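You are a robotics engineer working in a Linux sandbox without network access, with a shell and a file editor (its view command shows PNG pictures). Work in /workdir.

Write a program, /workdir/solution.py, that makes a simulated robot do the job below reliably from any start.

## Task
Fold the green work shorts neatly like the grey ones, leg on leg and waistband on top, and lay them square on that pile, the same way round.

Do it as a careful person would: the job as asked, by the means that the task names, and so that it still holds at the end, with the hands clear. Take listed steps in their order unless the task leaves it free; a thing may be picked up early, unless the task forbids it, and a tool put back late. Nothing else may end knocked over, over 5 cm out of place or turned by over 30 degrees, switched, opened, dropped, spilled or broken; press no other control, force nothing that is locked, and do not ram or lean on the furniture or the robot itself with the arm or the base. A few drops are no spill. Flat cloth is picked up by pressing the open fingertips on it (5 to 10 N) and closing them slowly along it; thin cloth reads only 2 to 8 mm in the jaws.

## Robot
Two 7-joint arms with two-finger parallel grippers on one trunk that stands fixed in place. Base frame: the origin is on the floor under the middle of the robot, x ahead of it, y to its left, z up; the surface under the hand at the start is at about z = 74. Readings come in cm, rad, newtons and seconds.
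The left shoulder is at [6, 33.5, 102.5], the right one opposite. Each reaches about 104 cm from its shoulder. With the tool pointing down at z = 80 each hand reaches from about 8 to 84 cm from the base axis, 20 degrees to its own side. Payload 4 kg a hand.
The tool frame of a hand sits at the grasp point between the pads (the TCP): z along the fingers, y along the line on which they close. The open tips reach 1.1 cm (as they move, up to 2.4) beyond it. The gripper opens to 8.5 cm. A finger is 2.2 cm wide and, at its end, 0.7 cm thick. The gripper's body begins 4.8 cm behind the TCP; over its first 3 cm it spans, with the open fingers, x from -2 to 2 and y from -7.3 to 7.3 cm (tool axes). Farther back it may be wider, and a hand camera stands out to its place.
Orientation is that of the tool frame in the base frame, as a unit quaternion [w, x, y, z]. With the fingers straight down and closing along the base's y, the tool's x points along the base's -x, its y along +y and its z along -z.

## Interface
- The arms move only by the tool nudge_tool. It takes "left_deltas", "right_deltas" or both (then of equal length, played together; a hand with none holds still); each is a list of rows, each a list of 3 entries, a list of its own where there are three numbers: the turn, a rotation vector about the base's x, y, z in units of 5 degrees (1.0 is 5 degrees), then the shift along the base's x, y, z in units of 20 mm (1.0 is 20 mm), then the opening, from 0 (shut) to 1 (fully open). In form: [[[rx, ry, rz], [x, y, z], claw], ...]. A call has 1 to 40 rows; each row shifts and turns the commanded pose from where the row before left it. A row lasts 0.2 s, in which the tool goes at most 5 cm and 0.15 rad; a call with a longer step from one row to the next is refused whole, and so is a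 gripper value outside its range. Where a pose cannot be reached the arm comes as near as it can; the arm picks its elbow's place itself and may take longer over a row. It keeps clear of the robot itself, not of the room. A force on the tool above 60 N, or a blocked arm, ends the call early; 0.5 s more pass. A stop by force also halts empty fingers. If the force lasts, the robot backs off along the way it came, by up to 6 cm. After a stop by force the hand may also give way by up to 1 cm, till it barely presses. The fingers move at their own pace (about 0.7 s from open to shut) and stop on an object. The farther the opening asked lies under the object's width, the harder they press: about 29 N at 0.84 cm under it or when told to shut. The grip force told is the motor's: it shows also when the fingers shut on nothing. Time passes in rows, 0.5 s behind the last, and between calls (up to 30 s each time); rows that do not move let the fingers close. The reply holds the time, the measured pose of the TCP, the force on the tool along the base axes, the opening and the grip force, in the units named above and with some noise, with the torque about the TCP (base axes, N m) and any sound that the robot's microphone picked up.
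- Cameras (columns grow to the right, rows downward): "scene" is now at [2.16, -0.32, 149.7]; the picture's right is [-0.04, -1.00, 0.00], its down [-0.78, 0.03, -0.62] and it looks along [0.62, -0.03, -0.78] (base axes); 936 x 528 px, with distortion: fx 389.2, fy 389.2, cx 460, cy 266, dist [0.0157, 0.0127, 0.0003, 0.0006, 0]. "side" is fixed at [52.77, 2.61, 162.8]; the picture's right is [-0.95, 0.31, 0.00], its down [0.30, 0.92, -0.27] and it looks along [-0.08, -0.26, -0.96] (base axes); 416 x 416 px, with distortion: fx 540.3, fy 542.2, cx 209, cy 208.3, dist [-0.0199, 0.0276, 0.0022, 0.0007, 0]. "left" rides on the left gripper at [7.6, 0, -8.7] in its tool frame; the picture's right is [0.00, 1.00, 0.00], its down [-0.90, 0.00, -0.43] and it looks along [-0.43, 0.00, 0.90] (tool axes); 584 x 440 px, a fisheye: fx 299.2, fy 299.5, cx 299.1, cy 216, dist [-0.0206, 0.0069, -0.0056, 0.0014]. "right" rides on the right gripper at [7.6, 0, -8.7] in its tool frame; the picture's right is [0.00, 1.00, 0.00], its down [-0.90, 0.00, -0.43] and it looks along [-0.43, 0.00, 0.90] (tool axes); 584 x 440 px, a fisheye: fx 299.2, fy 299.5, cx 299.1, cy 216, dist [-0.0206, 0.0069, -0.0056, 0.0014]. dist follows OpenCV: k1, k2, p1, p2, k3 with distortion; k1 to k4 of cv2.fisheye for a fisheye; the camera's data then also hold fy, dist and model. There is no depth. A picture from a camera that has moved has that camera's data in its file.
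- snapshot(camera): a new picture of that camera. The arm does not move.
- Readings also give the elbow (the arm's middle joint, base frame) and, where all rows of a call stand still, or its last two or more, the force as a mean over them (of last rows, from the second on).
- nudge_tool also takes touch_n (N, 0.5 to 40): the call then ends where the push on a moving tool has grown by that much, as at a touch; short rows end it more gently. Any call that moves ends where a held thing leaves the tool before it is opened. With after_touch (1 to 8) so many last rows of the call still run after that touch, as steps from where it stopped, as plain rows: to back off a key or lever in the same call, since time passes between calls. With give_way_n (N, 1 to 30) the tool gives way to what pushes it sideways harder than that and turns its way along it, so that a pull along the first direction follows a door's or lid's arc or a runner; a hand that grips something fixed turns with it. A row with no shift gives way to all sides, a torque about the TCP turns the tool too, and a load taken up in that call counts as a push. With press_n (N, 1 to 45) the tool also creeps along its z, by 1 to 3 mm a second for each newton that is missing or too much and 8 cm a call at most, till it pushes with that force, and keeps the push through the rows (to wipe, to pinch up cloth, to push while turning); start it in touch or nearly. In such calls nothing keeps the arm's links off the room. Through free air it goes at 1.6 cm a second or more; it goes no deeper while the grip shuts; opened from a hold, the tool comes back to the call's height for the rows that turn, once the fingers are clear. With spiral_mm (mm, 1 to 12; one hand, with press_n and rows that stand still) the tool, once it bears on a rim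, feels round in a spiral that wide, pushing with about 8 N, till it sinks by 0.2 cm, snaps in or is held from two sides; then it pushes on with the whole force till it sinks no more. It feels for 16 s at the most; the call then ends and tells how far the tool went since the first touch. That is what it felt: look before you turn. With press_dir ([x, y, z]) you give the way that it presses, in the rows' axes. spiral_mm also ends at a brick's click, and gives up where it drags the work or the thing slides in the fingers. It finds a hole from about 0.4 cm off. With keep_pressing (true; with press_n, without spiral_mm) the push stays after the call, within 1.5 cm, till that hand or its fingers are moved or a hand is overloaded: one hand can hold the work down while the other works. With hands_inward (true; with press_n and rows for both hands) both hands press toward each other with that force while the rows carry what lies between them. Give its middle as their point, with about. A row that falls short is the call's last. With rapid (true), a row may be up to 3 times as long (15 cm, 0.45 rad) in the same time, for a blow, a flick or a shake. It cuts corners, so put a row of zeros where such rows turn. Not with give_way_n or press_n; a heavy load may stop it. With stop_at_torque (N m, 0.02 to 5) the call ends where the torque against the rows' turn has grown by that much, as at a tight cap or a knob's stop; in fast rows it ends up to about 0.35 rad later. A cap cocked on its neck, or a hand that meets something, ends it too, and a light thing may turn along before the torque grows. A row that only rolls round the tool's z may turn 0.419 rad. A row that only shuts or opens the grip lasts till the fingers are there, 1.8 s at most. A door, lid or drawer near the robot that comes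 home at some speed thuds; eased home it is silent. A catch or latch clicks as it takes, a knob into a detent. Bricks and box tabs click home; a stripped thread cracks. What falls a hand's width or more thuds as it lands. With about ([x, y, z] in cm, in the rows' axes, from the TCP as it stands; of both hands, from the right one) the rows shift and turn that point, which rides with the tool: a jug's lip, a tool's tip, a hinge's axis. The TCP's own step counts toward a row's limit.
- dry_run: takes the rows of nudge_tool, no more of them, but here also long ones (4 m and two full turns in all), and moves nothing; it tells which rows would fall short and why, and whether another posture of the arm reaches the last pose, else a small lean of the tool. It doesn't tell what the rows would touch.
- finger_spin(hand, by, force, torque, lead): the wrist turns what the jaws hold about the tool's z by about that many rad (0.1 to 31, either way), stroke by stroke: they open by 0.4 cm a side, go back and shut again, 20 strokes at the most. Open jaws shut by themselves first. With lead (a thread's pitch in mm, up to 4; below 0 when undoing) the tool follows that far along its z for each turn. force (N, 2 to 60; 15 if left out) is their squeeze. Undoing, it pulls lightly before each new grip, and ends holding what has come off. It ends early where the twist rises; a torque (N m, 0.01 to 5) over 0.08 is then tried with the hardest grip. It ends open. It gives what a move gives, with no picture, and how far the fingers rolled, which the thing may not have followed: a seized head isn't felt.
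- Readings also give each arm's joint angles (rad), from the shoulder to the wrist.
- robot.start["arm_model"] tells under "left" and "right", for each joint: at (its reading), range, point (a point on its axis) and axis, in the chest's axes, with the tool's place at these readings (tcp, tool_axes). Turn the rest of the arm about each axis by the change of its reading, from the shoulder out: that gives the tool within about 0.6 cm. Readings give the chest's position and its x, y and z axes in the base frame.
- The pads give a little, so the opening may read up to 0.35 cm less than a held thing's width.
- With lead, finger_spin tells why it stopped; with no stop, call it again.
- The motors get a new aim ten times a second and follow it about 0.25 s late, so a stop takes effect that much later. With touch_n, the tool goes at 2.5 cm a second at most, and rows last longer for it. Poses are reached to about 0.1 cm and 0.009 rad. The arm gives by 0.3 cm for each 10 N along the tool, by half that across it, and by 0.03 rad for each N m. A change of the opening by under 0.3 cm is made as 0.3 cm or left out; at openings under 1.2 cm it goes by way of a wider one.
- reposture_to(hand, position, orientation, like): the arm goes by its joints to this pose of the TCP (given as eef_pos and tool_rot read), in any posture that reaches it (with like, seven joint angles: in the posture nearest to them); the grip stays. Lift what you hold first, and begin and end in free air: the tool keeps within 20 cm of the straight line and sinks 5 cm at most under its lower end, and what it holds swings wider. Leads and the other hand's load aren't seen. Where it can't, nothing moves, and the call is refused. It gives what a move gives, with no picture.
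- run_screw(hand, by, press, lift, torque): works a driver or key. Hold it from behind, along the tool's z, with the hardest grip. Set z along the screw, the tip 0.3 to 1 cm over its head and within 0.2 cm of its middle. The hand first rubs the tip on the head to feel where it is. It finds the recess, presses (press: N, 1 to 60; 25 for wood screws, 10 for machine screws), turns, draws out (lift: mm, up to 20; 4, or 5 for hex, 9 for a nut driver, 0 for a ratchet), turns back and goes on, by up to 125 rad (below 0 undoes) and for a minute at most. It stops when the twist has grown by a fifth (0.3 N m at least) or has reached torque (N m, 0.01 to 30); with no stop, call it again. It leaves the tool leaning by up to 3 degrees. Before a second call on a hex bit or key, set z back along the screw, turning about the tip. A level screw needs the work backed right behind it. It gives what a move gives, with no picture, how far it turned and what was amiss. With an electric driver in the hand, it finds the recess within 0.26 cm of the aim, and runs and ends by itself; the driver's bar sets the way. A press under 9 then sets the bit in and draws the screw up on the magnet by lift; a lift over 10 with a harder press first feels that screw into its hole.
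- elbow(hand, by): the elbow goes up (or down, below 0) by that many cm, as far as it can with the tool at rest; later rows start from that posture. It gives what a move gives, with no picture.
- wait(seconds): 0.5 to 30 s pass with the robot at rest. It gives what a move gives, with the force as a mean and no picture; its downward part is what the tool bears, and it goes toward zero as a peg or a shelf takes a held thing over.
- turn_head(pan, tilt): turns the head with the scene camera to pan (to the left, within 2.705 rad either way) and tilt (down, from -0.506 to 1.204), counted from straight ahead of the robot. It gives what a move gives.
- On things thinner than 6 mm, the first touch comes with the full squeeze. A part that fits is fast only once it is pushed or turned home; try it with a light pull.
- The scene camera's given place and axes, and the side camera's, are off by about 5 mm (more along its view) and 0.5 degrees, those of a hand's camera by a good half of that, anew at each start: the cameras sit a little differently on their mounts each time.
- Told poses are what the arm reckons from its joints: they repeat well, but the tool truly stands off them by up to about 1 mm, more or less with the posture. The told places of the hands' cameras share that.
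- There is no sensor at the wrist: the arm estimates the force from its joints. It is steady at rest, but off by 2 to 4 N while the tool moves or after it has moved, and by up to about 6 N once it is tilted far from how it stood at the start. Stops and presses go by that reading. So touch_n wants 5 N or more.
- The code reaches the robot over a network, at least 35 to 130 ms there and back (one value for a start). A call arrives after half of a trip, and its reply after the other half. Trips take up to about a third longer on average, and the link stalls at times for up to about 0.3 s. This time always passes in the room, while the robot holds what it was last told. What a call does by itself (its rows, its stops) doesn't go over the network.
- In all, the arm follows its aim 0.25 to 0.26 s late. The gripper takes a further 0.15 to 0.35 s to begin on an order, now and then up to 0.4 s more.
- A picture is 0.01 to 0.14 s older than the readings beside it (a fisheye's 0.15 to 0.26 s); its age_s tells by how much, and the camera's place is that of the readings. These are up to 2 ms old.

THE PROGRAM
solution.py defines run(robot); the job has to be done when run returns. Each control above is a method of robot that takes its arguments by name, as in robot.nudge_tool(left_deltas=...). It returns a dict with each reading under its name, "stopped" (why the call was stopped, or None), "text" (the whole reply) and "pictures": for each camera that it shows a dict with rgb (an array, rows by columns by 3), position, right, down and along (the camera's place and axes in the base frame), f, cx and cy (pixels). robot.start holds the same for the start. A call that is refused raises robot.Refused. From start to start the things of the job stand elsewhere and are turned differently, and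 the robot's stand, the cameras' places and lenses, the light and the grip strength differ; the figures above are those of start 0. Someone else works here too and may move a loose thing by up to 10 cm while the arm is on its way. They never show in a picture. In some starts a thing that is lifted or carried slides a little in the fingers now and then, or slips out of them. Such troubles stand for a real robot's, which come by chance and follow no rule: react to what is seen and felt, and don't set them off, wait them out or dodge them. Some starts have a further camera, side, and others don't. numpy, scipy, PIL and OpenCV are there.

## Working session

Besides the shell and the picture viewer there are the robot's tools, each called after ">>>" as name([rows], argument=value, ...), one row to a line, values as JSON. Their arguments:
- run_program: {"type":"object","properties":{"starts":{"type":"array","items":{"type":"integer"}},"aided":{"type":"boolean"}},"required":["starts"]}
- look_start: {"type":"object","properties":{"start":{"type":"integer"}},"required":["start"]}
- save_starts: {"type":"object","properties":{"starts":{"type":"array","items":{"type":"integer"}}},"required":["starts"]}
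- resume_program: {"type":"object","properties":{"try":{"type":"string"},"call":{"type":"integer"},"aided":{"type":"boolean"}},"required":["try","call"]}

Start 0 reads:
clock: 0.0
left_eef_pos: [43.95, 13.38, 106.02]
left_tool_rot: [-0.001, 0.0, 1.0, 0.0]
left_wrist_force: [0.0, 0.0, 0.0]
left_moment: [0.0, 0.0, 0.0]
left_finger_gap: 8.52
left_grip_force: 0.1
left_joint angles: [0.016, 0.356, -0.66, 1.456, 0.218, 1.405, 2.461]
left_elbow: [20.31, 33.4, 142.01]
right_eef_pos: [46.17, -28.65, 102.65]
right_tool_rot: [0.002, 0.001, 1.0, -0.001]
right_wrist_force: [0.0, 0.0, 0.0]
right_moment: [0.0, 0.0, 0.0]
right_finger_gap: 8.52
right_grip_force: 0.0
right_joint angles: [-0.74, 0.688, -1.501, 1.606, 0.691, 1.499, 2.34]
right_elbow: [24.62, -51.49, 135.4]
chest position: [0.01, -0.0, 102.48]
chest axes: [[1.0, 0.0002, 0.0], [-0.0002, 1.0, 0.0], [0.0, 0.0, 1.0]]
head pan, tilt: [-0.042, 0.901]
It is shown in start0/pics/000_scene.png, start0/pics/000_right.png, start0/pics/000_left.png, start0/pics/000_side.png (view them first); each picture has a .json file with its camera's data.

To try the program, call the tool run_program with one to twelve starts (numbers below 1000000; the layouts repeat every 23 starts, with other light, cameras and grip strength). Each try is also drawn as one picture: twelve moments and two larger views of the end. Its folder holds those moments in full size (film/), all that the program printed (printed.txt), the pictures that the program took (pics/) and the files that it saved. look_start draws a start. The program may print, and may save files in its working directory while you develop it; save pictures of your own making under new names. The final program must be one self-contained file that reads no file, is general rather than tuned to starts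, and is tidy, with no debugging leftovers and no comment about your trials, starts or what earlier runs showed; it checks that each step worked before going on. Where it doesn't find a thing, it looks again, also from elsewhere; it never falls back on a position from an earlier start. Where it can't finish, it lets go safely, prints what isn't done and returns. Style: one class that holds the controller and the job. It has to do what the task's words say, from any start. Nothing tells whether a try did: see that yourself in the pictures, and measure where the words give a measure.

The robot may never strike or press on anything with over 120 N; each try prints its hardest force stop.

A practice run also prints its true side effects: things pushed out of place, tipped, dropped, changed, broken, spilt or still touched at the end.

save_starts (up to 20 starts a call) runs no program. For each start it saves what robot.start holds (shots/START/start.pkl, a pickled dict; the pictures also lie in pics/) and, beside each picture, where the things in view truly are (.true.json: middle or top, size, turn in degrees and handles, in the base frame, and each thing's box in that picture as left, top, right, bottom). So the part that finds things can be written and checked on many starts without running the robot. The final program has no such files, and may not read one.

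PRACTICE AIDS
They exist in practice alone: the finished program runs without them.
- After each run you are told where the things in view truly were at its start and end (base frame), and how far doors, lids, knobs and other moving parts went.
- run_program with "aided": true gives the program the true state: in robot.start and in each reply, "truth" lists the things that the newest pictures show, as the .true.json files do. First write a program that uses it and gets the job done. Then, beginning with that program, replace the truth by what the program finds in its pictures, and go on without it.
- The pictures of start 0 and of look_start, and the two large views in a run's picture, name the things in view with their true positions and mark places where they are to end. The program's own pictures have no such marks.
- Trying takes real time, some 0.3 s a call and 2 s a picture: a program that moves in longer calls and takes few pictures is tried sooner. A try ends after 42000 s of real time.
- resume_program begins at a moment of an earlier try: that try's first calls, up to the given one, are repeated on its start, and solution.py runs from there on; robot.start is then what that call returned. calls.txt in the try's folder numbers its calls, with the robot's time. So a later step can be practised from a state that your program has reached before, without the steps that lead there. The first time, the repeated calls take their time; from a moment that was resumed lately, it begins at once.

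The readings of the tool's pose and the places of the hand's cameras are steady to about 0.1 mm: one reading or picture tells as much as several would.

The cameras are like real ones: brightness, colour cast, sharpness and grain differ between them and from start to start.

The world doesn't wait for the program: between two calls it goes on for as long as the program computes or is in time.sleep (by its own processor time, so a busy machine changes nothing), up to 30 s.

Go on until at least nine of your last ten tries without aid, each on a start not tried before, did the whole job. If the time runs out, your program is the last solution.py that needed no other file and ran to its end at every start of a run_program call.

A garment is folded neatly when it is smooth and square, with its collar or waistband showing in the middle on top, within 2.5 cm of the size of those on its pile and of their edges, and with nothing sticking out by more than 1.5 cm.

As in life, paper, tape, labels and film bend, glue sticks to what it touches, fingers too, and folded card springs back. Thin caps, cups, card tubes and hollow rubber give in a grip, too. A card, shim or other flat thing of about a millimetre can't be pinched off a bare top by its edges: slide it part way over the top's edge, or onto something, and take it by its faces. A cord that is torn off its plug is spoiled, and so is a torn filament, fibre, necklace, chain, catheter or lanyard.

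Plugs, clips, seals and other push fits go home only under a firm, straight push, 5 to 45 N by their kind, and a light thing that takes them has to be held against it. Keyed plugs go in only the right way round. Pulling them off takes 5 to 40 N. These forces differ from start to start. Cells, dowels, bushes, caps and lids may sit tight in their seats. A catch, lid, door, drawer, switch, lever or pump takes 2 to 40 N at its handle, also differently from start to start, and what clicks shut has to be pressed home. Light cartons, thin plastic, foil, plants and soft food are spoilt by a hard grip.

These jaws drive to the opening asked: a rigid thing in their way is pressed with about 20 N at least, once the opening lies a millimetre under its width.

```bash
cd /workdir; ls -laR . | head -60; nproc; free -g; python3 -c "import cv2, scipy, numpy; print(cv2.__version__, scipy.__version__, numpy.__version__)"; for f in start0/pics/*.json; do echo $f; cat $f; echo; done
```

```text
.:
total 16
drwxr-xr-x  4 agent agent 4096 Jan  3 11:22 .
drwxr-xr-x 22 root  root  4096 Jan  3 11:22 ..
drwxr-xr-x  2 agent agent 4096 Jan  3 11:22 pics
drwxr-xr-x  3 agent agent 4096 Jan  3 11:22 start0

./pics:
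total 8
drwxr-xr-x 2 agent agent 4096 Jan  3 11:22 .
drwxr-xr-x 4 agent agent 4096 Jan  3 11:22 ..

./start0:
total 12
drwxr-xr-x 3 agent agent 4096 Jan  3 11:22 .
drwxr-xr-x 4 agent agent 4096 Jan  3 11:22 ..
drwxr-xr-x 2 agent agent 4096 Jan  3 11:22 pics

./start0/pics:
total 1548
drwxr-xr-x 2 agent agent   4096 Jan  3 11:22 .
drwxr-xr-x 3 agent agent   4096 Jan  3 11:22 ..
-rw-r--r-- 1 agent agent    271 Jan  1  1970 000_left.json
-rw-r--r-- 1 agent agent 361488 Jan  1  1970 000_left.png
-rw-r--r-- 1 agent agent    273 Jan  1  1970 000_right.json
-rw-r--r-- 1 agent agent 286120 Jan  1  1970 000_right.png
-rw-r--r-- 1 agent agent    271 Jan  1  1970 000_scene.json
-rw-r--r-- 1 agent agent 657035 Jan  1  1970 000_scene.png
-rw-r--r-- 1 agent agent    269 Jan  1  1970 000_side.json
-rw-r--r-- 1 agent agent 247875 Jan  1  1970 000_side.png
2
               total        used        free      shared  buff/cache   available
Mem:               3           0           3           0           0           3
Swap:              0           0           0
4.12.0 1.16.1 2.3.5
start0/pics/000_left.json
{"position": [36.31, 13.22, 114.68], "right": [0.001, 1.0, -0.0005], "down": [0.9034, -0.0007, 0.4287], "along": [0.4287, -0.0009, -0.9034], "f": 299.2, "cx": 299.1, "cy": 216.0, "fy": 299.5, "dist": [-0.0206, 0.0069, -0.0056, 0.0014], "model": "fisheye", "age_s": 0.217}
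start0/pics/000_right.json
{"position": [38.66, -28.72, 111.43], "right": [0.0021, 1.0, -0.0013], "down": [0.9015, -0.0014, 0.4327], "along": [0.4326, -0.0021, -0.9015], "f": 299.2, "cx": 299.1, "cy": 216.0, "fy": 299.5, "dist": [-0.0206, 0.0069, -0.0056, 0.0014], "model": "fisheye", "age_s": 0.195}
start0/pics/000_scene.json
{"position": [2.16, -0.32, 149.7], "right": [-0.0418, -0.9991, 0.0], "down": [-0.7825, 0.0328, -0.6217], "along": [0.6212, -0.026, -0.7832], "f": 389.2, "cx": 460.0, "cy": 266.0, "fy": 389.2, "dist": [0.0157, 0.0127, 0.0003, 0.0006, 0], "model": "radial", "age_s": 0.031}
start0/pics/000_side.json
{"position": [52.77, 2.61, 162.8], "right": [-0.9502, 0.3115, 0.0], "down": [0.3, 0.9151, -0.2693], "along": [-0.0839, -0.2559, -0.9631], "f": 540.3, "cx": 209.0, "cy": 208.3, "fy": 542.2, "dist": [-0.0199, 0.0276, 0.0022, 0.0007, 0], "model": "radial", "age_s": 0.031}
```

View /workdir/start0/pics/000_scene.png

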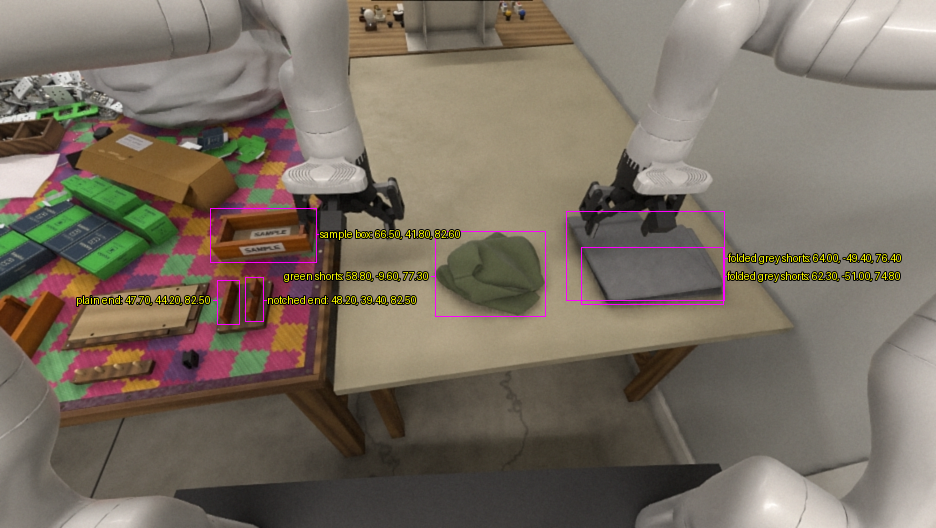

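View /workdir/start0/pics/000_side.png

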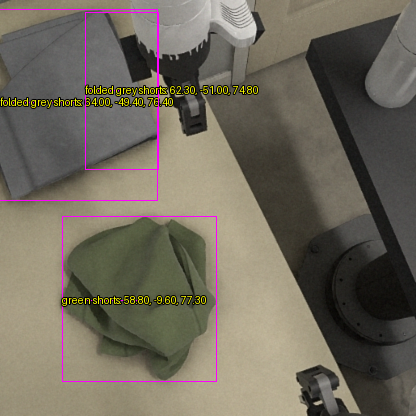

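View /workdir/start0/pics/000_left.png

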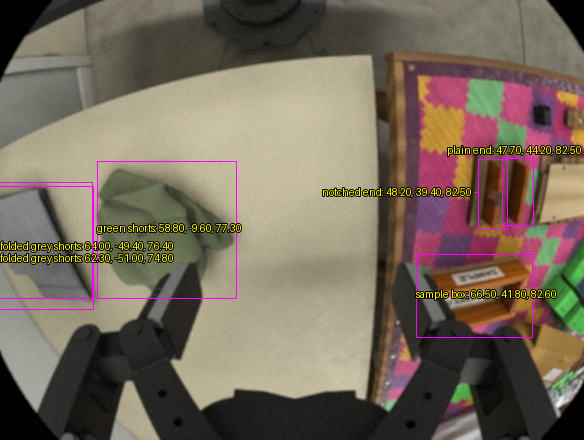

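View /workdir/start0/pics/000_right.png

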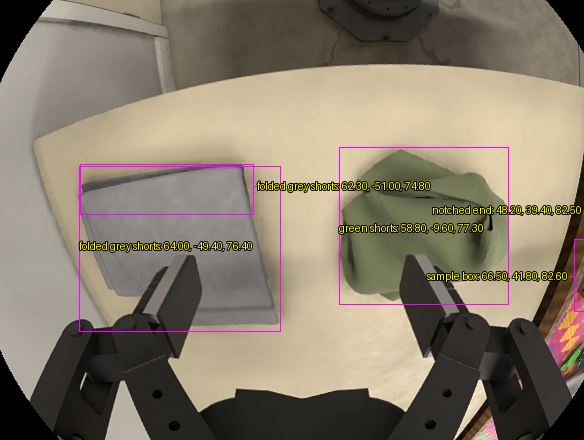

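>>> save_starts(starts=[0,1,2,3,4,5,6,7,8,9,10,11])

```text
shots/0: start.pkl, pics/000_scene.true.json, pics/000_right.true.json, pics/000_left.true.json, pics/000_side.true.json
shots/1: start.pkl, pics/000_scene.true.json, pics/000_right.true.json, pics/000_left.true.json, pics/000_side.true.json
shots/2: start.pkl, pics/000_scene.true.json, pics/000_right.true.json, pics/000_left.true.json, pics/000_side.true.json
shots/3: start.pkl, pics/000_scene.true.json, pics/000_right.true.json, pics/000_left.true.json, pics/000_side.true.json
shots/4: start.pkl, pics/000_scene.true.json, pics/000_right.true.json, pics/000_left.true.json, pics/000_side.true.json
shots/5: start.pkl, pics/000_scene.true.json, pics/000_right.true.json, pics/000_left.true.json, pics/000_side.true.json
shots/6: start.pkl, pics/000_scene.true.json, pics/000_right.true.json, pics/000_left.true.json, pics/000_side.true.json
shots/7: start.pkl, pics/000_scene.true.json, pics/000_right.true.json, pics/000_left.true.json, pics/000_side.true.json
shots/8: start.pkl, pics/000_scene.true.json, pics/000_right.true.json, pics/000_left.true.json, pics/000_side.true.json
shots/9: start.pkl, pics/000_scene.true.json, pics/000_right.true.json, pics/000_left.true.json, pics/000_side.true.json
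shots/10: start.pkl, pics/000_scene.true.json, pics/000_right.true.json, pics/000_left.true.json, pics/000_side.true.json
shots/11: start.pkl, pics/000_scene.true.json, pics/000_right.true.json, pics/000_left.true.json, pics/000_side.true.json
```

>>> look_start(start=1)

```text
clock: 0.0
left_eef_pos: [54.01, 6.2, 107.04]
left_tool_rot: [0.0, -0.001, 1.0, 0.0]
left_wrist_force: [0.0, 0.0, 0.0]
left_moment: [0.0, 0.0, 0.0]
left_finger_gap: 8.52
left_grip_force: 0.0
left_joint angles: [0.339, 0.623, -0.375, 0.946, 0.216, 1.606, 2.499]
left_elbow: [29.2, 25.5, 136.8]
right_eef_pos: [42.43, -34.08, 106.23]
right_tool_rot: [0.001, -0.001, 1.0, 0.0]
right_wrist_force: [0.0, 0.0, 0.0]
right_moment: [0.0, 0.0, 0.0]
right_finger_gap: 8.52
right_grip_force: 0.1
right_joint angles: [-1.005, 0.609, -1.627, 1.632, 0.609, 1.552, 2.496]
right_elbow: [17.61, -53.49, 137.38]
chest position: [0.01, -0.02, 102.49]
chest axes: [[1.0, 0.0005, 0.0], [-0.0005, 1.0, 0.0], [0.0, 0.0, 1.0]]
head pan, tilt: [-0.356, 0.998]
pictures: runs/002_start1/pics/000_scene.png, runs/002_start1/pics/000_right.png, runs/002_start1/pics/000_left.png, runs/002_start1/pics/000_side.png
```

>>> save_starts(starts=[12,13,14,15,16,17,18,19,20,21,22])

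```text
shots/12: start.pkl, pics/000_scene.true.json, pics/000_right.true.json, pics/000_left.true.json, pics/000_side.true.json
shots/13: start.pkl, pics/000_scene.true.json, pics/000_right.true.json, pics/000_left.true.json, pics/000_side.true.json
shots/14: start.pkl, pics/000_scene.true.json, pics/000_right.true.json, pics/000_left.true.json, pics/000_side.true.json
shots/15: start.pkl, pics/000_scene.true.json, pics/000_right.true.json, pics/000_left.true.json, pics/000_side.true.json
shots/16: start.pkl, pics/000_scene.true.json, pics/000_right.true.json, pics/000_left.true.json, pics/000_side.true.json
shots/17: start.pkl, pics/000_scene.true.json, pics/000_right.true.json, pics/000_left.true.json, pics/000_side.true.json
shots/18: start.pkl, pics/000_scene.true.json, pics/000_right.true.json, pics/000_left.true.json, pics/000_side.true.json
shots/19: start.pkl, pics/000_scene.true.json, pics/000_right.true.json, pics/000_left.true.json, pics/000_side.true.json
shots/20: start.pkl, pics/000_scene.true.json, pics/000_right.true.json, pics/000_left.true.json, pics/000_side.true.json
shots/21: start.pkl, pics/000_scene.true.json, pics/000_right.true.json, pics/000_left.true.json, pics/000_side.true.json
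shots/22: start.pkl, pics/000_scene.true.json, pics/000_right.true.json, pics/000_left.true.json, pics/000_side.true.json
```

```bash
cd /workdir; ls shots/0 shots/0/pics; for f in shots/0/pics/*.true.json; do echo $f; cat $f; echo; done; python3 -c "
import pickle
s=pickle.load(open('shots/0/start.pkl','rb'))
for k,v in s.items():
    if k=='pictures':
        for c,p in v.items(): print(c,{kk:(vv.shape if hasattr(vv,'shape') else vv) for kk,vv in p.items()})
    else: print(k,':',v)
"
```

```text
shots/0:
pics
start.pkl

shots/0/pics:
000_left.json
000_left.png
000_left.true.json
000_right.json
000_right.png
000_right.true.json
000_scene.json
000_scene.png
000_scene.true.json
000_side.json
000_side.png
000_side.true.json
shots/0/pics/000_left.true.json
{"time_s": 0.0, "things": [{"name": "green shorts", "centre": [58.8, -9.6, 77.3], "corners": [[72.1, -12.6, 75.0], [59.8, 3.2, 74.2], [47.2, -15.4, 74.3], [62.2, -22.7, 74.8]], "top_z": 86.1, "own_corners": [[53.9, -9.7, 74.1], [57.1, -21.0, 74.1], [68.1, -19.9, 74.4], [67.2, -4.8, 74.3]], "lies_open": 0.19, "neck": [62.6, -16.6, 74.1], "box": [97, 161, 236, 298]}, {"name": "notched end", "centre": [48.2, 39.4, 82.5], "size": [0.8, 8.5, 4.2], "yaw": -84.0, "tilt": 0, "foot_top_z": [80.4, 84.6], "box": [478, 159, 507, 229]}, {"name": "folded grey shorts", "centre": [64.0, -49.4, 76.4], "size": [31.7, 27.8, 1.6], "yaw": -83.0, "tilt": 0, "foot_top_z": [75.6, 77.2], "box": [-15, 186, 93, 309]}, {"name": "folded grey shorts", "centre": [62.3, -51.0, 74.8], "size": [31.7, 27.8, 1.6], "yaw": -85.0, "tilt": 0, "foot_top_z": [73.7, 75.8], "box": [-12, 182, 92, 298]}, {"name": "plain end", "centre": [47.7, 44.2, 82.5], "size": [0.8, 8.5, 4.2], "yaw": -84.0, "tilt": 0, "foot_top_z": [80.4, 84.6], "box": [502, 158, 533, 225]}, {"name":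 "sample box", "centre": [66.5, 41.8, 82.6], "size": [20.0, 10.0, 5.2], "yaw": -84.0, "tilt": 0, "foot_top_z": [80.0, 85.2], "box": [416, 254, 532, 337]}]}
shots/0/pics/000_right.true.json
{"time_s": 0.0, "things": [{"name": "green shorts", "centre": [58.8, -9.6, 77.3], "corners": [[72.1, -12.6, 75.0], [59.8, 3.2, 74.2], [47.2, -15.4, 74.3], [62.2, -22.7, 74.8]], "top_z": 86.1, "own_corners": [[53.9, -9.7, 74.1], [57.1, -21.0, 74.1], [68.1, -19.9, 74.4], [67.2, -4.8, 74.3]], "lies_open": 0.19, "neck": [62.6, -16.6, 74.1], "box": [339, 147, 508, 304]}, {"name": "notched end", "centre": [48.2, 39.4, 82.5], "size": [0.8, 8.5, 4.2], "yaw": -84.0, "tilt": 0, "foot_top_z": [80.4, 84.6], "box": [628, 202, 631, 213]}, {"name": "folded grey shorts", "centre": [64.0, -49.4, 76.4], "size": [31.7, 27.8, 1.6], "yaw": -83.0, "tilt": 0, "foot_top_z": [75.6, 77.2], "box": [79, 166, 280, 331]}, {"name": "folded grey shorts", "centre": [62.3, -51.0, 74.8], "size": [31.7, 27.8, 1.6], "yaw": -85.0, "tilt": 0, "foot_top_z": [73.7, 75.8], "box": [80, 164, 253, 214]}, {"name": "plain end", "centre": [47.7, 44.2, 82.5], "size": [0.8, 8.5, 4.2], "yaw": -84.0, "tilt": 0, "foot_top_z": [80.4, 84.6]}, {"name": "sample box", "centre": [66.5, 41.8, 82.6], "size": [20.0, 10.0, 5.2], "yaw": -84.0, "tilt": 0, "foot_top_z": [80.0, 85.2], "box": [574, 239, 630, 311]}]}
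shots/0/pics/000_scene.true.json
{"time_s": 0.0, "things": [{"name": "green shorts", "centre": [58.8, -9.6, 77.3], "corners": [[72.1, -12.6, 75.0], [59.8, 3.2, 74.2], [47.2, -15.4, 74.3], [62.2, -22.7, 74.8]], "top_z": 86.1, "own_corners": [[53.9, -9.7, 74.1], [57.1, -21.0, 74.1], [68.1, -19.9, 74.4], [67.2, -4.8, 74.3]], "lies_open": 0.19, "neck": [62.6, -16.6, 74.1], "box": [435, 231, 545, 316]}, {"name": "notched end", "centre": [48.2, 39.4, 82.5], "size": [0.8, 8.5, 4.2], "yaw": -84.0, "tilt": 0, "foot_top_z": [80.4, 84.6], "box": [245, 277, 263, 321]}, {"name": "folded grey shorts", "centre": [64.0, -49.4, 76.4], "size": [31.7, 27.8, 1.6], "yaw": -83.0, "tilt": 0, "foot_top_z": [75.6, 77.2], "box": [566, 211, 724, 300]}, {"name": "folded grey shorts", "centre": [62.3, -51.0, 74.8], "size": [31.7, 27.8, 1.6], "yaw": -85.0, "tilt": 0, "foot_top_z": [73.7, 75.8], "box": [581, 247, 723, 304]}, {"name": "plain end", "centre": [47.7, 44.2, 82.5], "size": [0.8, 8.5, 4.2], "yaw": -84.0, "tilt": 0, "foot_top_z": [80.4, 84.6], "box": [217, 280, 239, 324]}, {"name": "sample box", "centre": [66.5, 41.8, 82.6], "size": [20.0, 10.0, 5.2], "yaw": -84.0, "tilt": 0, "foot_top_z": [80.0, 85.2], "box": [210, 208, 316, 262]}]}
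shots/0/pics/000_side.true.json
{"time_s": 0.0, "things": [{"name": "green shorts", "centre": [58.8, -9.6, 77.3], "corners": [[72.1, -12.6, 75.0], [59.8, 3.2, 74.2], [47.2, -15.4, 74.3], [62.2, -22.7, 74.8]], "top_z": 86.1, "own_corners": [[53.9, -9.7, 74.1], [57.1, -21.0, 74.1], [68.1, -19.9, 74.4], [67.2, -4.8, 74.3]], "lies_open": 0.19, "neck": [62.6, -16.6, 74.1], "box": [62, 216, 216, 381]}, {"name": "notched end", "centre": [48.2, 39.4, 82.5], "size": [0.8, 8.5, 4.2], "yaw": -84.0, "tilt": 0, "foot_top_z": [80.4, 84.6]}, {"name": "folded grey shorts", "centre": [64.0, -49.4, 76.4], "size": [31.7, 27.8, 1.6], "yaw": -83.0, "tilt": 0, "foot_top_z": [75.6, 77.2], "box": [-1, 9, 157, 200]}, {"name": "folded grey shorts", "centre": [62.3, -51.0, 74.8], "size": [31.7, 27.8, 1.6], "yaw": -85.0, "tilt": 0, "foot_top_z": [73.7, 75.8], "box": [85, 12, 158, 169]}, {"name": "plain end", "centre": [47.7, 44.2, 82.5], "size": [0.8, 8.5, 4.2], "yaw": -84.0, "tilt": 0, "foot_top_z": [80.4, 84.6]}, {"name": "sample box", "centre": [66.5, 41.8, 82.6], "size": [20.0, 10.0, 5.2], "yaw": -84.0, "tilt": 0, "foot_top_z": [80.0, 85.2]}]}
stopped : None
text : clock: 0.0
left_eef_pos: [43.95, 13.38, 106.02]
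left_tool_rot: [-0.001, 0.0, 1.0, 0.0]
left_wrist_force: [0.0, 0.0, 0.0]
left_moment: [0.0, 0.0, 0.0]
left_finger_gap: 8.52
left_grip_force: 0.1
left_joint angles: [0.016, 0.356, -0.66, 1.456, 0.218, 1.405, 2.461]
left_elbow: [20.31, 33.4, 142.01]
right_eef_pos: [46.17, -28.65, 102.65]
right_tool_rot: [0.002, 0.001, 1.0, -0.001]
right_wrist_force: [0.0, 0.0, 0.0]
right_moment: [0.0, 0.0, 0.0]
right_finger_gap: 8.52
right_grip_force: 0.0
right_joint angles: [-0.74, 0.688, -1.501, 1.606, 0.691, 1.499, 2.34]
right_elbow: [24.62, -51.49, 135.4]
chest position: [0.01, -0.0, 102.48]
chest axes: [[1.0, 0.0002, 0.0], [-0.0002, 1.0, 0.0], [0.0, 0.0, 1.0]]
head pan, tilt: [-0.042, 0.901]
clock : 0.0
left_eef_pos : [43.95, 13.38, 106.02]
left_tool_rot : [-0.001, 0.0, 1.0, 0.0]
left_wrist_force : [0.0, 0.0, 0.0]
left_moment : [0.0, 0.0, 0.0]
left_finger_gap : 8.52
left_grip_force : 0.1
left_joint angles : [0.016, 0.356, -0.66, 1.456, 0.218, 1.405, 2.461]
left_elbow : [20.31, 33.4, 142.01]
right_eef_pos : [46.17, -28.65, 102.65]
right_tool_rot : [0.002, 0.001, 1.0, -0.001]
right_wrist_force : [0.0, 0.0, 0.0]
right_moment : [0.0, 0.0, 0.0]
right_finger_gap : 8.52
right_grip_force : 0.0
right_joint angles : [-0.74, 0.688, -1.501, 1.606, 0.691, 1.499, 2.34]
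right_elbow : [24.62, -51.49, 135.4]
chest position : [0.01, -0.0, 102.48]
chest axes : [[1.0, 0.0002, 0.0], [-0.0002, 1.0, 0.0], [0.0, 0.0, 1.0]]
head pan, tilt : [-0.042, 0.901]
scene {'position': (3,), 'right': (3,), 'down': (3,), 'along': (3,), 'f': 389.2, 'cx': 460.0, 'cy': 266.0, 'fy': 389.2, 'dist': (5,), 'model': 'radial', 'age_s': 0.031, 'rgb': (528, 936, 3)}
right {'position': (3,), 'right': (3,), 'down': (3,), 'along': (3,), 'f': 299.2, 'cx': 299.1, 'cy': 216.0, 'fy': 299.5, 'dist': (4,), 'model': 'fisheye', 'age_s': 0.195, 'rgb': (440, 584, 3)}
left {'position': (3,), 'right': (3,), 'down': (3,), 'along': (3,), 'f': 299.2, 'cx': 299.1, 'cy': 216.0, 'fy': 299.5, 'dist': (4,), 'model': 'fisheye', 'age_s': 0.217, 'rgb': (440, 584, 3)}
side {'position': (3,), 'right': (3,), 'down': (3,), 'along': (3,), 'f': 540.3, 'cx': 209.0, 'cy': 208.3, 'fy': 542.2, 'dist': (5,), 'model': 'radial', 'age_s': 0.031, 'rgb': (416, 416, 3)}
arm_model : {'left': {'at': [0.01623, 0.35657, -0.66008, 1.45543, 0.21782, 1.40516, 2.46057], 'range': [[-3.05433, 3.05433], [-2.19911, 2.19911], [-3.05433, 3.05433], [0.03491, 2.53073], [-3.05433, 3.05433], [-2.04204, 2.04204], [-3.05433, 3.05433]], 'point': [[6.0, 33.0, -12.84], [6.01, 33.54, 0.0], [13.36, 34.06, 19.71], [20.33, 33.44, 39.56], [35.92, 19.99, 36.24], [44.02, 13.39, 34.48], [43.98, 13.38, 17.73]], 'axis': [[0.0, 0.0, -1.0], [0.0161, 0.9999, 0.0], [0.3491, -0.0056, 0.9371], [0.5872, 0.7806, -0.2141], [0.7656, -0.6215, -0.1662], [0.6301, 0.7765, -0.0011], [-0.0017, 0.0, -1.0]], 'slides': [False, False, False, False, False, False, False], 'tcp': [43.95, 13.38, 3.53], 'tool_axes': [[-1.0, 0.0007, 0.0017], [0.0007, 1.0, 0.0], [-0.0017, 0.0, -1.0]]}, 'right': {'at': [-0.73985, 0.68766, -1.50186, 1.605, 0.69045, 1.49959, 2.34031], 'range':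 [[-3.05433, 3.05433], [-2.19911, 2.19911], [-3.05433, 3.05433], [0.03491, 2.53073], [-3.05433, 3.05433], [-2.04204, 2.04204], [-3.05433, 3.05433]], 'point': [[6.0, -33.0, -12.84], [5.64, -33.4, 0.0], [15.07, -42.87, 16.26], [24.6, -51.51, 32.92], [38.76, -36.24, 31.86], [46.11, -28.65, 31.12], [46.15, -28.66, 14.37]], 'axis': [[0.0, 0.0, 1.0], [0.6741, 0.7386, 0.0], [-0.4688, 0.4279, -0.7728], [-0.523, 0.5706, 0.6332], [-0.6954, -0.7152, 0.0701], [-0.7171, 0.697, -0.0027], [-0.0027, 0.0011, 1.0]], 'slides': [False, False, False, False, False, False, False], 'tcp': [46.19, -28.67, 0.17], 'tool_axes': [[-1.0, 0.0016, -0.0027], [0.0016, 1.0, -0.0011], [0.0027, -0.0011, -1.0]]}}
```

```bash
cd /workdir; mkdir -p dev out; cat > dev/mont.py <<'E'
import pickle, json, numpy as np, cv2, glob
def load(i): return pickle.load(open(f'shots/{i}/start.pkl','rb'))
for k in range(0,23,6):
    ims=[]
    for i in range(k,min(k+6,23)):
        s=load(i); im=s['pictures']['scene']['rgb'][:,:,::-1].copy()
        im=cv2.resize(im,(936,528))
        cv2.putText(im,str(i),(10,40),0,1.3,(0,0,255),3); ims.append(im)
    while len(ims)<6: ims.append(ims[0]*0)
    cv2.imwrite(f'out/m{k}.png',np.vstack([np.hstack(ims[j:j+2]) for j in (0,2,4)]))
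for i in range(23):
    s=load(i); T={}
    for f in glob.glob(f'shots/{i}/pics/*.true.json'):
        for t in json.load(open(f))['things']:
            t.pop('box',None); T[json.dumps(t)]=t
    print(i,list(s['pictures']),s['pictures']['scene']['rgb'].shape, s['left_eef_pos'],s['right_eef_pos'],s['chest position'])
    for t in T.values():
        if 'green shorts' in t['name']: print('    G',t['centre'],t['top_z'],t['lies_open'])
        elif 'shorts' in t['name']: print('    P',t['centre'],t['size'],t['yaw'],t['foot_top_z'])
    print('    ',[(t['name'],t['centre']) for t in T.values() if 'shorts' not in t['name']])
E
python3 dev/mont.py
```

```text
0 ['scene', 'right', 'left', 'side'] (528, 936, 3) [43.95, 13.38, 106.02] [46.17, -28.65, 102.65] [0.01, -0.0, 102.48]
    G [58.8, -9.6, 77.3] 86.1 0.19
    P [64.0, -49.4, 76.4] [31.7, 27.8, 1.6] -83.0 [75.6, 77.2]
    P [62.3, -51.0, 74.8] [31.7, 27.8, 1.6] -85.0 [73.7, 75.8]
     [('notched end', [48.2, 39.4, 82.5]), ('plain end', [47.7, 44.2, 82.5]), ('sample box', [66.5, 41.8, 82.6])]
1 ['scene', 'right', 'left', 'side'] (528, 936, 3) [54.01, 6.2, 107.04] [42.43, -34.08, 106.23] [0.01, -0.02, 102.49]
    G [58.1, -19.5, 77.3] 86.1 0.19
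    P [50.2, -59.4, 76.4] [31.7, 27.8, 1.6] -90.0 [75.6, 77.2]
    P [48.3, -60.9, 74.8] [31.7, 27.8, 1.6] -92.0 [73.7, 75.8]
     [('notched end', [45.6, 30.6, 82.5]), ('sample box', [64.1, 30.7, 82.6]), ('plain end', [45.7, 35.4, 82.5])]
2 ['scene', 'right', 'left', 'side'] (528, 936, 3) [54.08, -5.01, 106.85] [41.42, -59.07, 107.3] [-0.01, -0.01, 102.48]
    G [47.0, -20.7, 77.3] 86.1 0.19
    P [41.9, -68.7, 76.4] [31.7, 27.8, 1.6] -92.0 [75.6, 77.2]
    P [40.0, -70.1, 74.8] [31.7, 27.8, 1.6] -95.0 [73.7, 75.8]
     [('sample box', [59.2, 20.8, 82.6]), ('notched end', [40.7, 21.5, 82.5]), ('plain end', [40.9, 26.3, 82.5])]
3 ['scene', 'right', 'left', 'side'] (528, 936, 3) [41.6, 19.63, 110.38] [47.3, -26.74, 107.95] [-0.0, 0.0, 102.49]
    G [58.3, -1.3, 77.3] 86.1 0.19
    P [58.1, -47.2, 76.4] [31.7, 27.8, 1.6] -86.0 [75.6, 77.2]
    P [56.3, -48.8, 74.8] [31.7, 27.8, 1.6] -88.0 [73.7, 75.8]
     [('notched end', [47.0, 42.3, 82.5]), ('plain end', [46.7, 47.0, 82.5]), ('sample box', [65.4, 43.7, 82.6])]
4 ['scene', 'right', 'left', 'side'] (528, 936, 3) [49.45, 22.62, 104.9] [50.99, -18.75, 102.42] [0.0, -0.0, 102.48]
    G [50.8, 9.0, 77.3] 86.1 0.19
    P [55.6, -37.0, 76.4] [31.7, 27.8, 1.6] -79.0 [75.6, 77.2]
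    P [54.0, -38.8, 74.8] [31.7, 27.8, 1.6] -82.0 [73.7, 75.8]
     [('notched end', [34.9, 50.7, 82.5]), ('sample box', [53.1, 54.1, 82.6]), ('plain end', [34.2, 55.5, 82.5])]
5 ['scene', 'right', 'left', 'side'] (528, 936, 3) [46.54, 59.13, 103.75] [37.58, 1.55, 103.16] [0.0, -0.02, 102.48]
    G [62.2, 38.5, 77.3] 86.1 0.18
     [('notched end', [35.9, 70.8, 82.5]), ('plain end', [33.3, 74.8, 82.5]), ('sample box', [51.3, 81.1, 82.6]), ('plywood back', [24.8, 90.9, 81.1])]
6 ['scene', 'right', 'left', 'side'] (528, 936, 3) [41.31, 20.26, 109.7] [49.28, -22.92, 106.52] [-0.0, 0.02, 102.48]
    G [62.7, 0.9, 77.3] 86.1 0.19
    P [53.4, -44.6, 76.4] [31.7, 27.8, 1.6] -100.0 [75.6, 77.2]
    P [51.2, -45.7, 74.8] [31.7, 27.8, 1.6] -103.0 [73.7, 75.8]
     [('notched end', [65.2, 44.8, 82.5])]
7 ['scene', 'right', 'left', 'side'] (528, 936, 3) [43.97, 13.61, 104.21] [48.26, -25.04, 100.91] [0.0, 0.01, 102.46]
    G [63.3, -1.3, 77.3] 86.1 0.18
    P [65.0, -45.4, 76.4] [31.7, 27.8, 1.6] -79.0 [75.6, 77.2]
    P [63.4, -47.1, 74.8] [31.7, 27.8, 1.6] -82.0 [73.7, 75.8]
     [('notched end', [43.9, 42.3, 82.5]), ('plain end', [43.1, 47.0, 82.5]), ('sample box', [62.0, 45.8, 82.6])]
8 ['scene', 'right', 'left', 'side'] (528, 936, 3) [45.59, -6.12, 111.15] [39.05, -47.76, 111.18] [0.01, 0.01, 102.48]
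    G [58.7, -36.0, 77.3] 86.1 0.19
     [('notched end', [51.7, 8.8, 82.5]), ('plain end', [52.5, 13.5, 82.5]), ('sample box', [70.0, 6.2, 82.6])]
9 ['scene', 'right', 'left', 'side'] (528, 936, 3) [41.62, 19.55, 109.3] [50.52, -20.11, 104.68] [0.0, 0.02, 102.49]
    G [56.8, 3.2, 77.3] 86.1 0.19
    P [65.3, -44.5, 76.4] [31.7, 27.8, 1.6] -76.0 [75.6, 77.2]
    P [63.8, -46.4, 74.8] [31.7, 27.8, 1.6] -79.0 [73.7, 75.8]
     [('notched end', [39.2, 41.8, 82.5]), ('plain end', [38.2, 46.5, 82.5]), ('sample box', [57.2, 46.3, 82.6])]
10 ['scene', 'right', 'left', 'side'] (528, 936, 3) [44.7, 10.68, 103.64] [42.92, -33.24, 108.39] [0.0, 0.01, 102.49]
    G [55.3, -11.2, 77.3] 86.1 0.18
     [('notched end', [43.8, 29.8, 82.5]), ('plain end', [42.8, 34.5, 82.5]), ('sample box', [61.8, 34.1, 82.6])]
11 ['scene', 'right', 'left', 'side'] (528, 936, 3) [44.25, 12.66, 110.81] [46.66, -27.87, 101.97] [-0.0, 0.0, 102.49]
    G [44.3, -2.2, 77.3] 86.1 0.19
    P [50.1, -50.3, 76.4] [31.7, 27.8, 1.6] -83.0 [75.6, 77.2]
    P [48.4, -52.0, 74.8] [31.7, 27.8, 1.6] -85.0 [73.7, 75.8]
     [('notched end', [34.3, 38.5, 82.5]), ('sample box', [52.6, 40.9, 82.6]), ('plain end', [33.8, 43.3, 82.5])]
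12 ['scene', 'right', 'left', 'side'] (528, 936, 3) [49.57, 22.28, 103.13] [43.42, -15.2, 108.19] [-0.01, 0.0, 102.47]
    G [57.8, 3.8, 77.3] 86.1 0.18
     [('notched end', [45.1, 42.5, 82.5]), ('plain end', [44.3, 47.2, 82.5]), ('sample box', [63.3, 45.7, 82.6])]
13 ['scene', 'right', 'left', 'side'] (528, 936, 3) [50.44, 20.36, 105.27] [42.27, -18.1, 107.13] [0.01, -0.02, 102.49]
    G [49.9, 5.1, 77.3] 86.1 0.19
    P [54.0, -41.3, 76.4] [31.7, 27.8, 1.6] -84.0 [75.6, 77.2]
    P [52.3, -43.0, 74.8] [31.7, 27.8, 1.6] -87.0 [73.7, 75.8]
     [('notched end', [40.5, 47.8, 82.5]), ('sample box', [58.9, 49.7, 82.6]), ('plain end', [40.1, 52.6, 82.5])]
14 ['scene', 'right', 'left', 'side'] (528, 936, 3) [37.59, 1.44, 102.29] [42.99, -46.24, 106.13] [-0.01, 0.0, 102.48]
    G [42.0, -10.2, 77.3] 86.1 0.19
    P [41.8, -59.6, 76.4] [31.7, 27.8, 1.6] -90.0 [75.6, 77.2]
    P [39.9, -61.0, 74.8] [31.7, 27.8, 1.6] -93.0 [73.7, 75.8]
     [('notched end', [37.5, 30.5, 82.5]), ('plain end', [37.6, 35.3, 82.5]), ('sample box', [56.0, 30.5, 82.6])]
15 ['scene', 'right', 'left', 'side'] (528, 936, 3) [42.87, 16.87, 106.34] [49.0, -23.45, 105.86] [-0.01, -0.01, 102.47]
    G [56.8, 3.1, 77.3] 86.1 0.19
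    P [51.2, -44.8, 76.4] [31.7, 27.8, 1.6] -92.0 [75.6, 77.2]
    P [49.3, -46.2, 74.8] [31.7, 27.8, 1.6] -95.0 [73.7, 75.8]
     [('notched end', [50.6, 45.4, 82.5]), ('plain end', [50.9, 50.2, 82.5])]
16 ['scene', 'right', 'left', 'side'] (528, 936, 3) [47.66, 26.09, 100.62] [53.05, -11.9, 101.89] [-0.01, -0.0, 102.49]
    G [46.4, 11.0, 77.3] 86.1 0.19
    P [42.9, -38.6, 76.4] [31.7, 27.8, 1.6] -89.0 [75.6, 77.2]
    P [41.0, -40.1, 74.8] [31.7, 27.8, 1.6] -91.0 [73.7, 75.8]
     [('sample box', [55.3, 51.8, 82.6]), ('notched end', [36.8, 51.4, 82.5]), ('plain end', [36.8, 56.2, 82.5])]
17 ['scene', 'right', 'left', 'side'] (528, 936, 3) [49.79, 21.8, 106.42] [41.99, -18.79, 110.28] [0.02, 0.01, 102.47]
    G [52.0, -0.2, 77.3] 86.1 0.19
    P [47.3, -47.3, 76.4] [31.7, 27.8, 1.6] -98.0 [75.6, 77.2]
     [('notched end', [55.9, 42.5, 82.5]), ('plain end', [56.6, 47.2, 82.5]), ('sample box', [74.2, 39.9, 82.6])]
18 ['scene', 'right', 'left', 'side'] (528, 936, 3) [51.89, 55.28, 100.74] [37.37, -4.53, 109.89] [0.0, 0.01, 102.47]
    G [62.0, 29.3, 77.3] 86.1 0.19
     [('sample box', [43.3, 68.5, 82.6]), ('notched end', [28.4, 57.5, 82.5]), ('plain end', [25.6, 61.4, 82.5])]
19 ['scene', 'right', 'left', 'side'] (528, 936, 3) [37.28, -4.71, 103.78] [45.03, -53.99, 104.48] [-0.0, 0.02, 102.49]
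    G [51.5, -25.6, 77.3] 86.1 0.18
    P [38.1, -73.6, 76.4] [31.7, 27.8, 1.6] -103.0 [75.6, 77.2]
    P [35.9, -74.6, 74.8] [31.7, 27.8, 1.6] -105.0 [73.7, 75.8]
     [('notched end', [53.6, 15.2, 82.5]), ('plain end', [54.8, 19.9, 82.5]), ('sample box', [71.7, 11.2, 82.6])]
20 ['scene', 'right', 'left', 'side'] (528, 936, 3) [54.02, 5.96, 108.24] [46.76, -41.8, 101.27] [-0.0, -0.01, 102.48]
    G [62.0, -21.0, 77.3] 86.1 0.19
    P [49.9, -64.9, 76.4] [31.7, 27.8, 1.6] -94.0 [75.6, 77.2]
    P [47.9, -66.2, 74.8] [31.7, 27.8, 1.6] -97.0 [73.7, 75.8]
     [('notched end', [52.5, 25.3, 82.5]), ('plain end', [53.0, 30.0, 82.5]), ('sample box', [71.0, 23.8, 82.6])]
21 ['scene', 'right', 'left', 'side'] (528, 936, 3) [37.63, 0.54, 104.25] [45.57, -43.08, 105.45] [-0.01, -0.01, 102.46]
    G [59.9, -25.5, 77.3] 86.1 0.19
    P [40.5, -68.2, 76.4] [31.7, 27.8, 1.6] -103.0 [75.6, 77.2]
    P [38.3, -69.1, 74.8] [31.7, 27.8, 1.6] -105.0 [73.7, 75.8]
     [('notched end', [56.0, 20.7, 82.5]), ('plain end', [57.1, 25.3, 82.5])]
22 ['scene', 'right', 'left', 'side'] (528, 936, 3) [54.2, -3.96, 106.85] [26.25, -37.74, 105.78] [0.01, 0.01, 102.46]
    G [54.2, -21.9, 77.3] 86.1 0.19
     [('notched end', [46.3, 18.1, 82.5]), ('sample box', [64.8, 17.6, 82.6]), ('plain end', [46.5, 22.9, 82.5])]
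```

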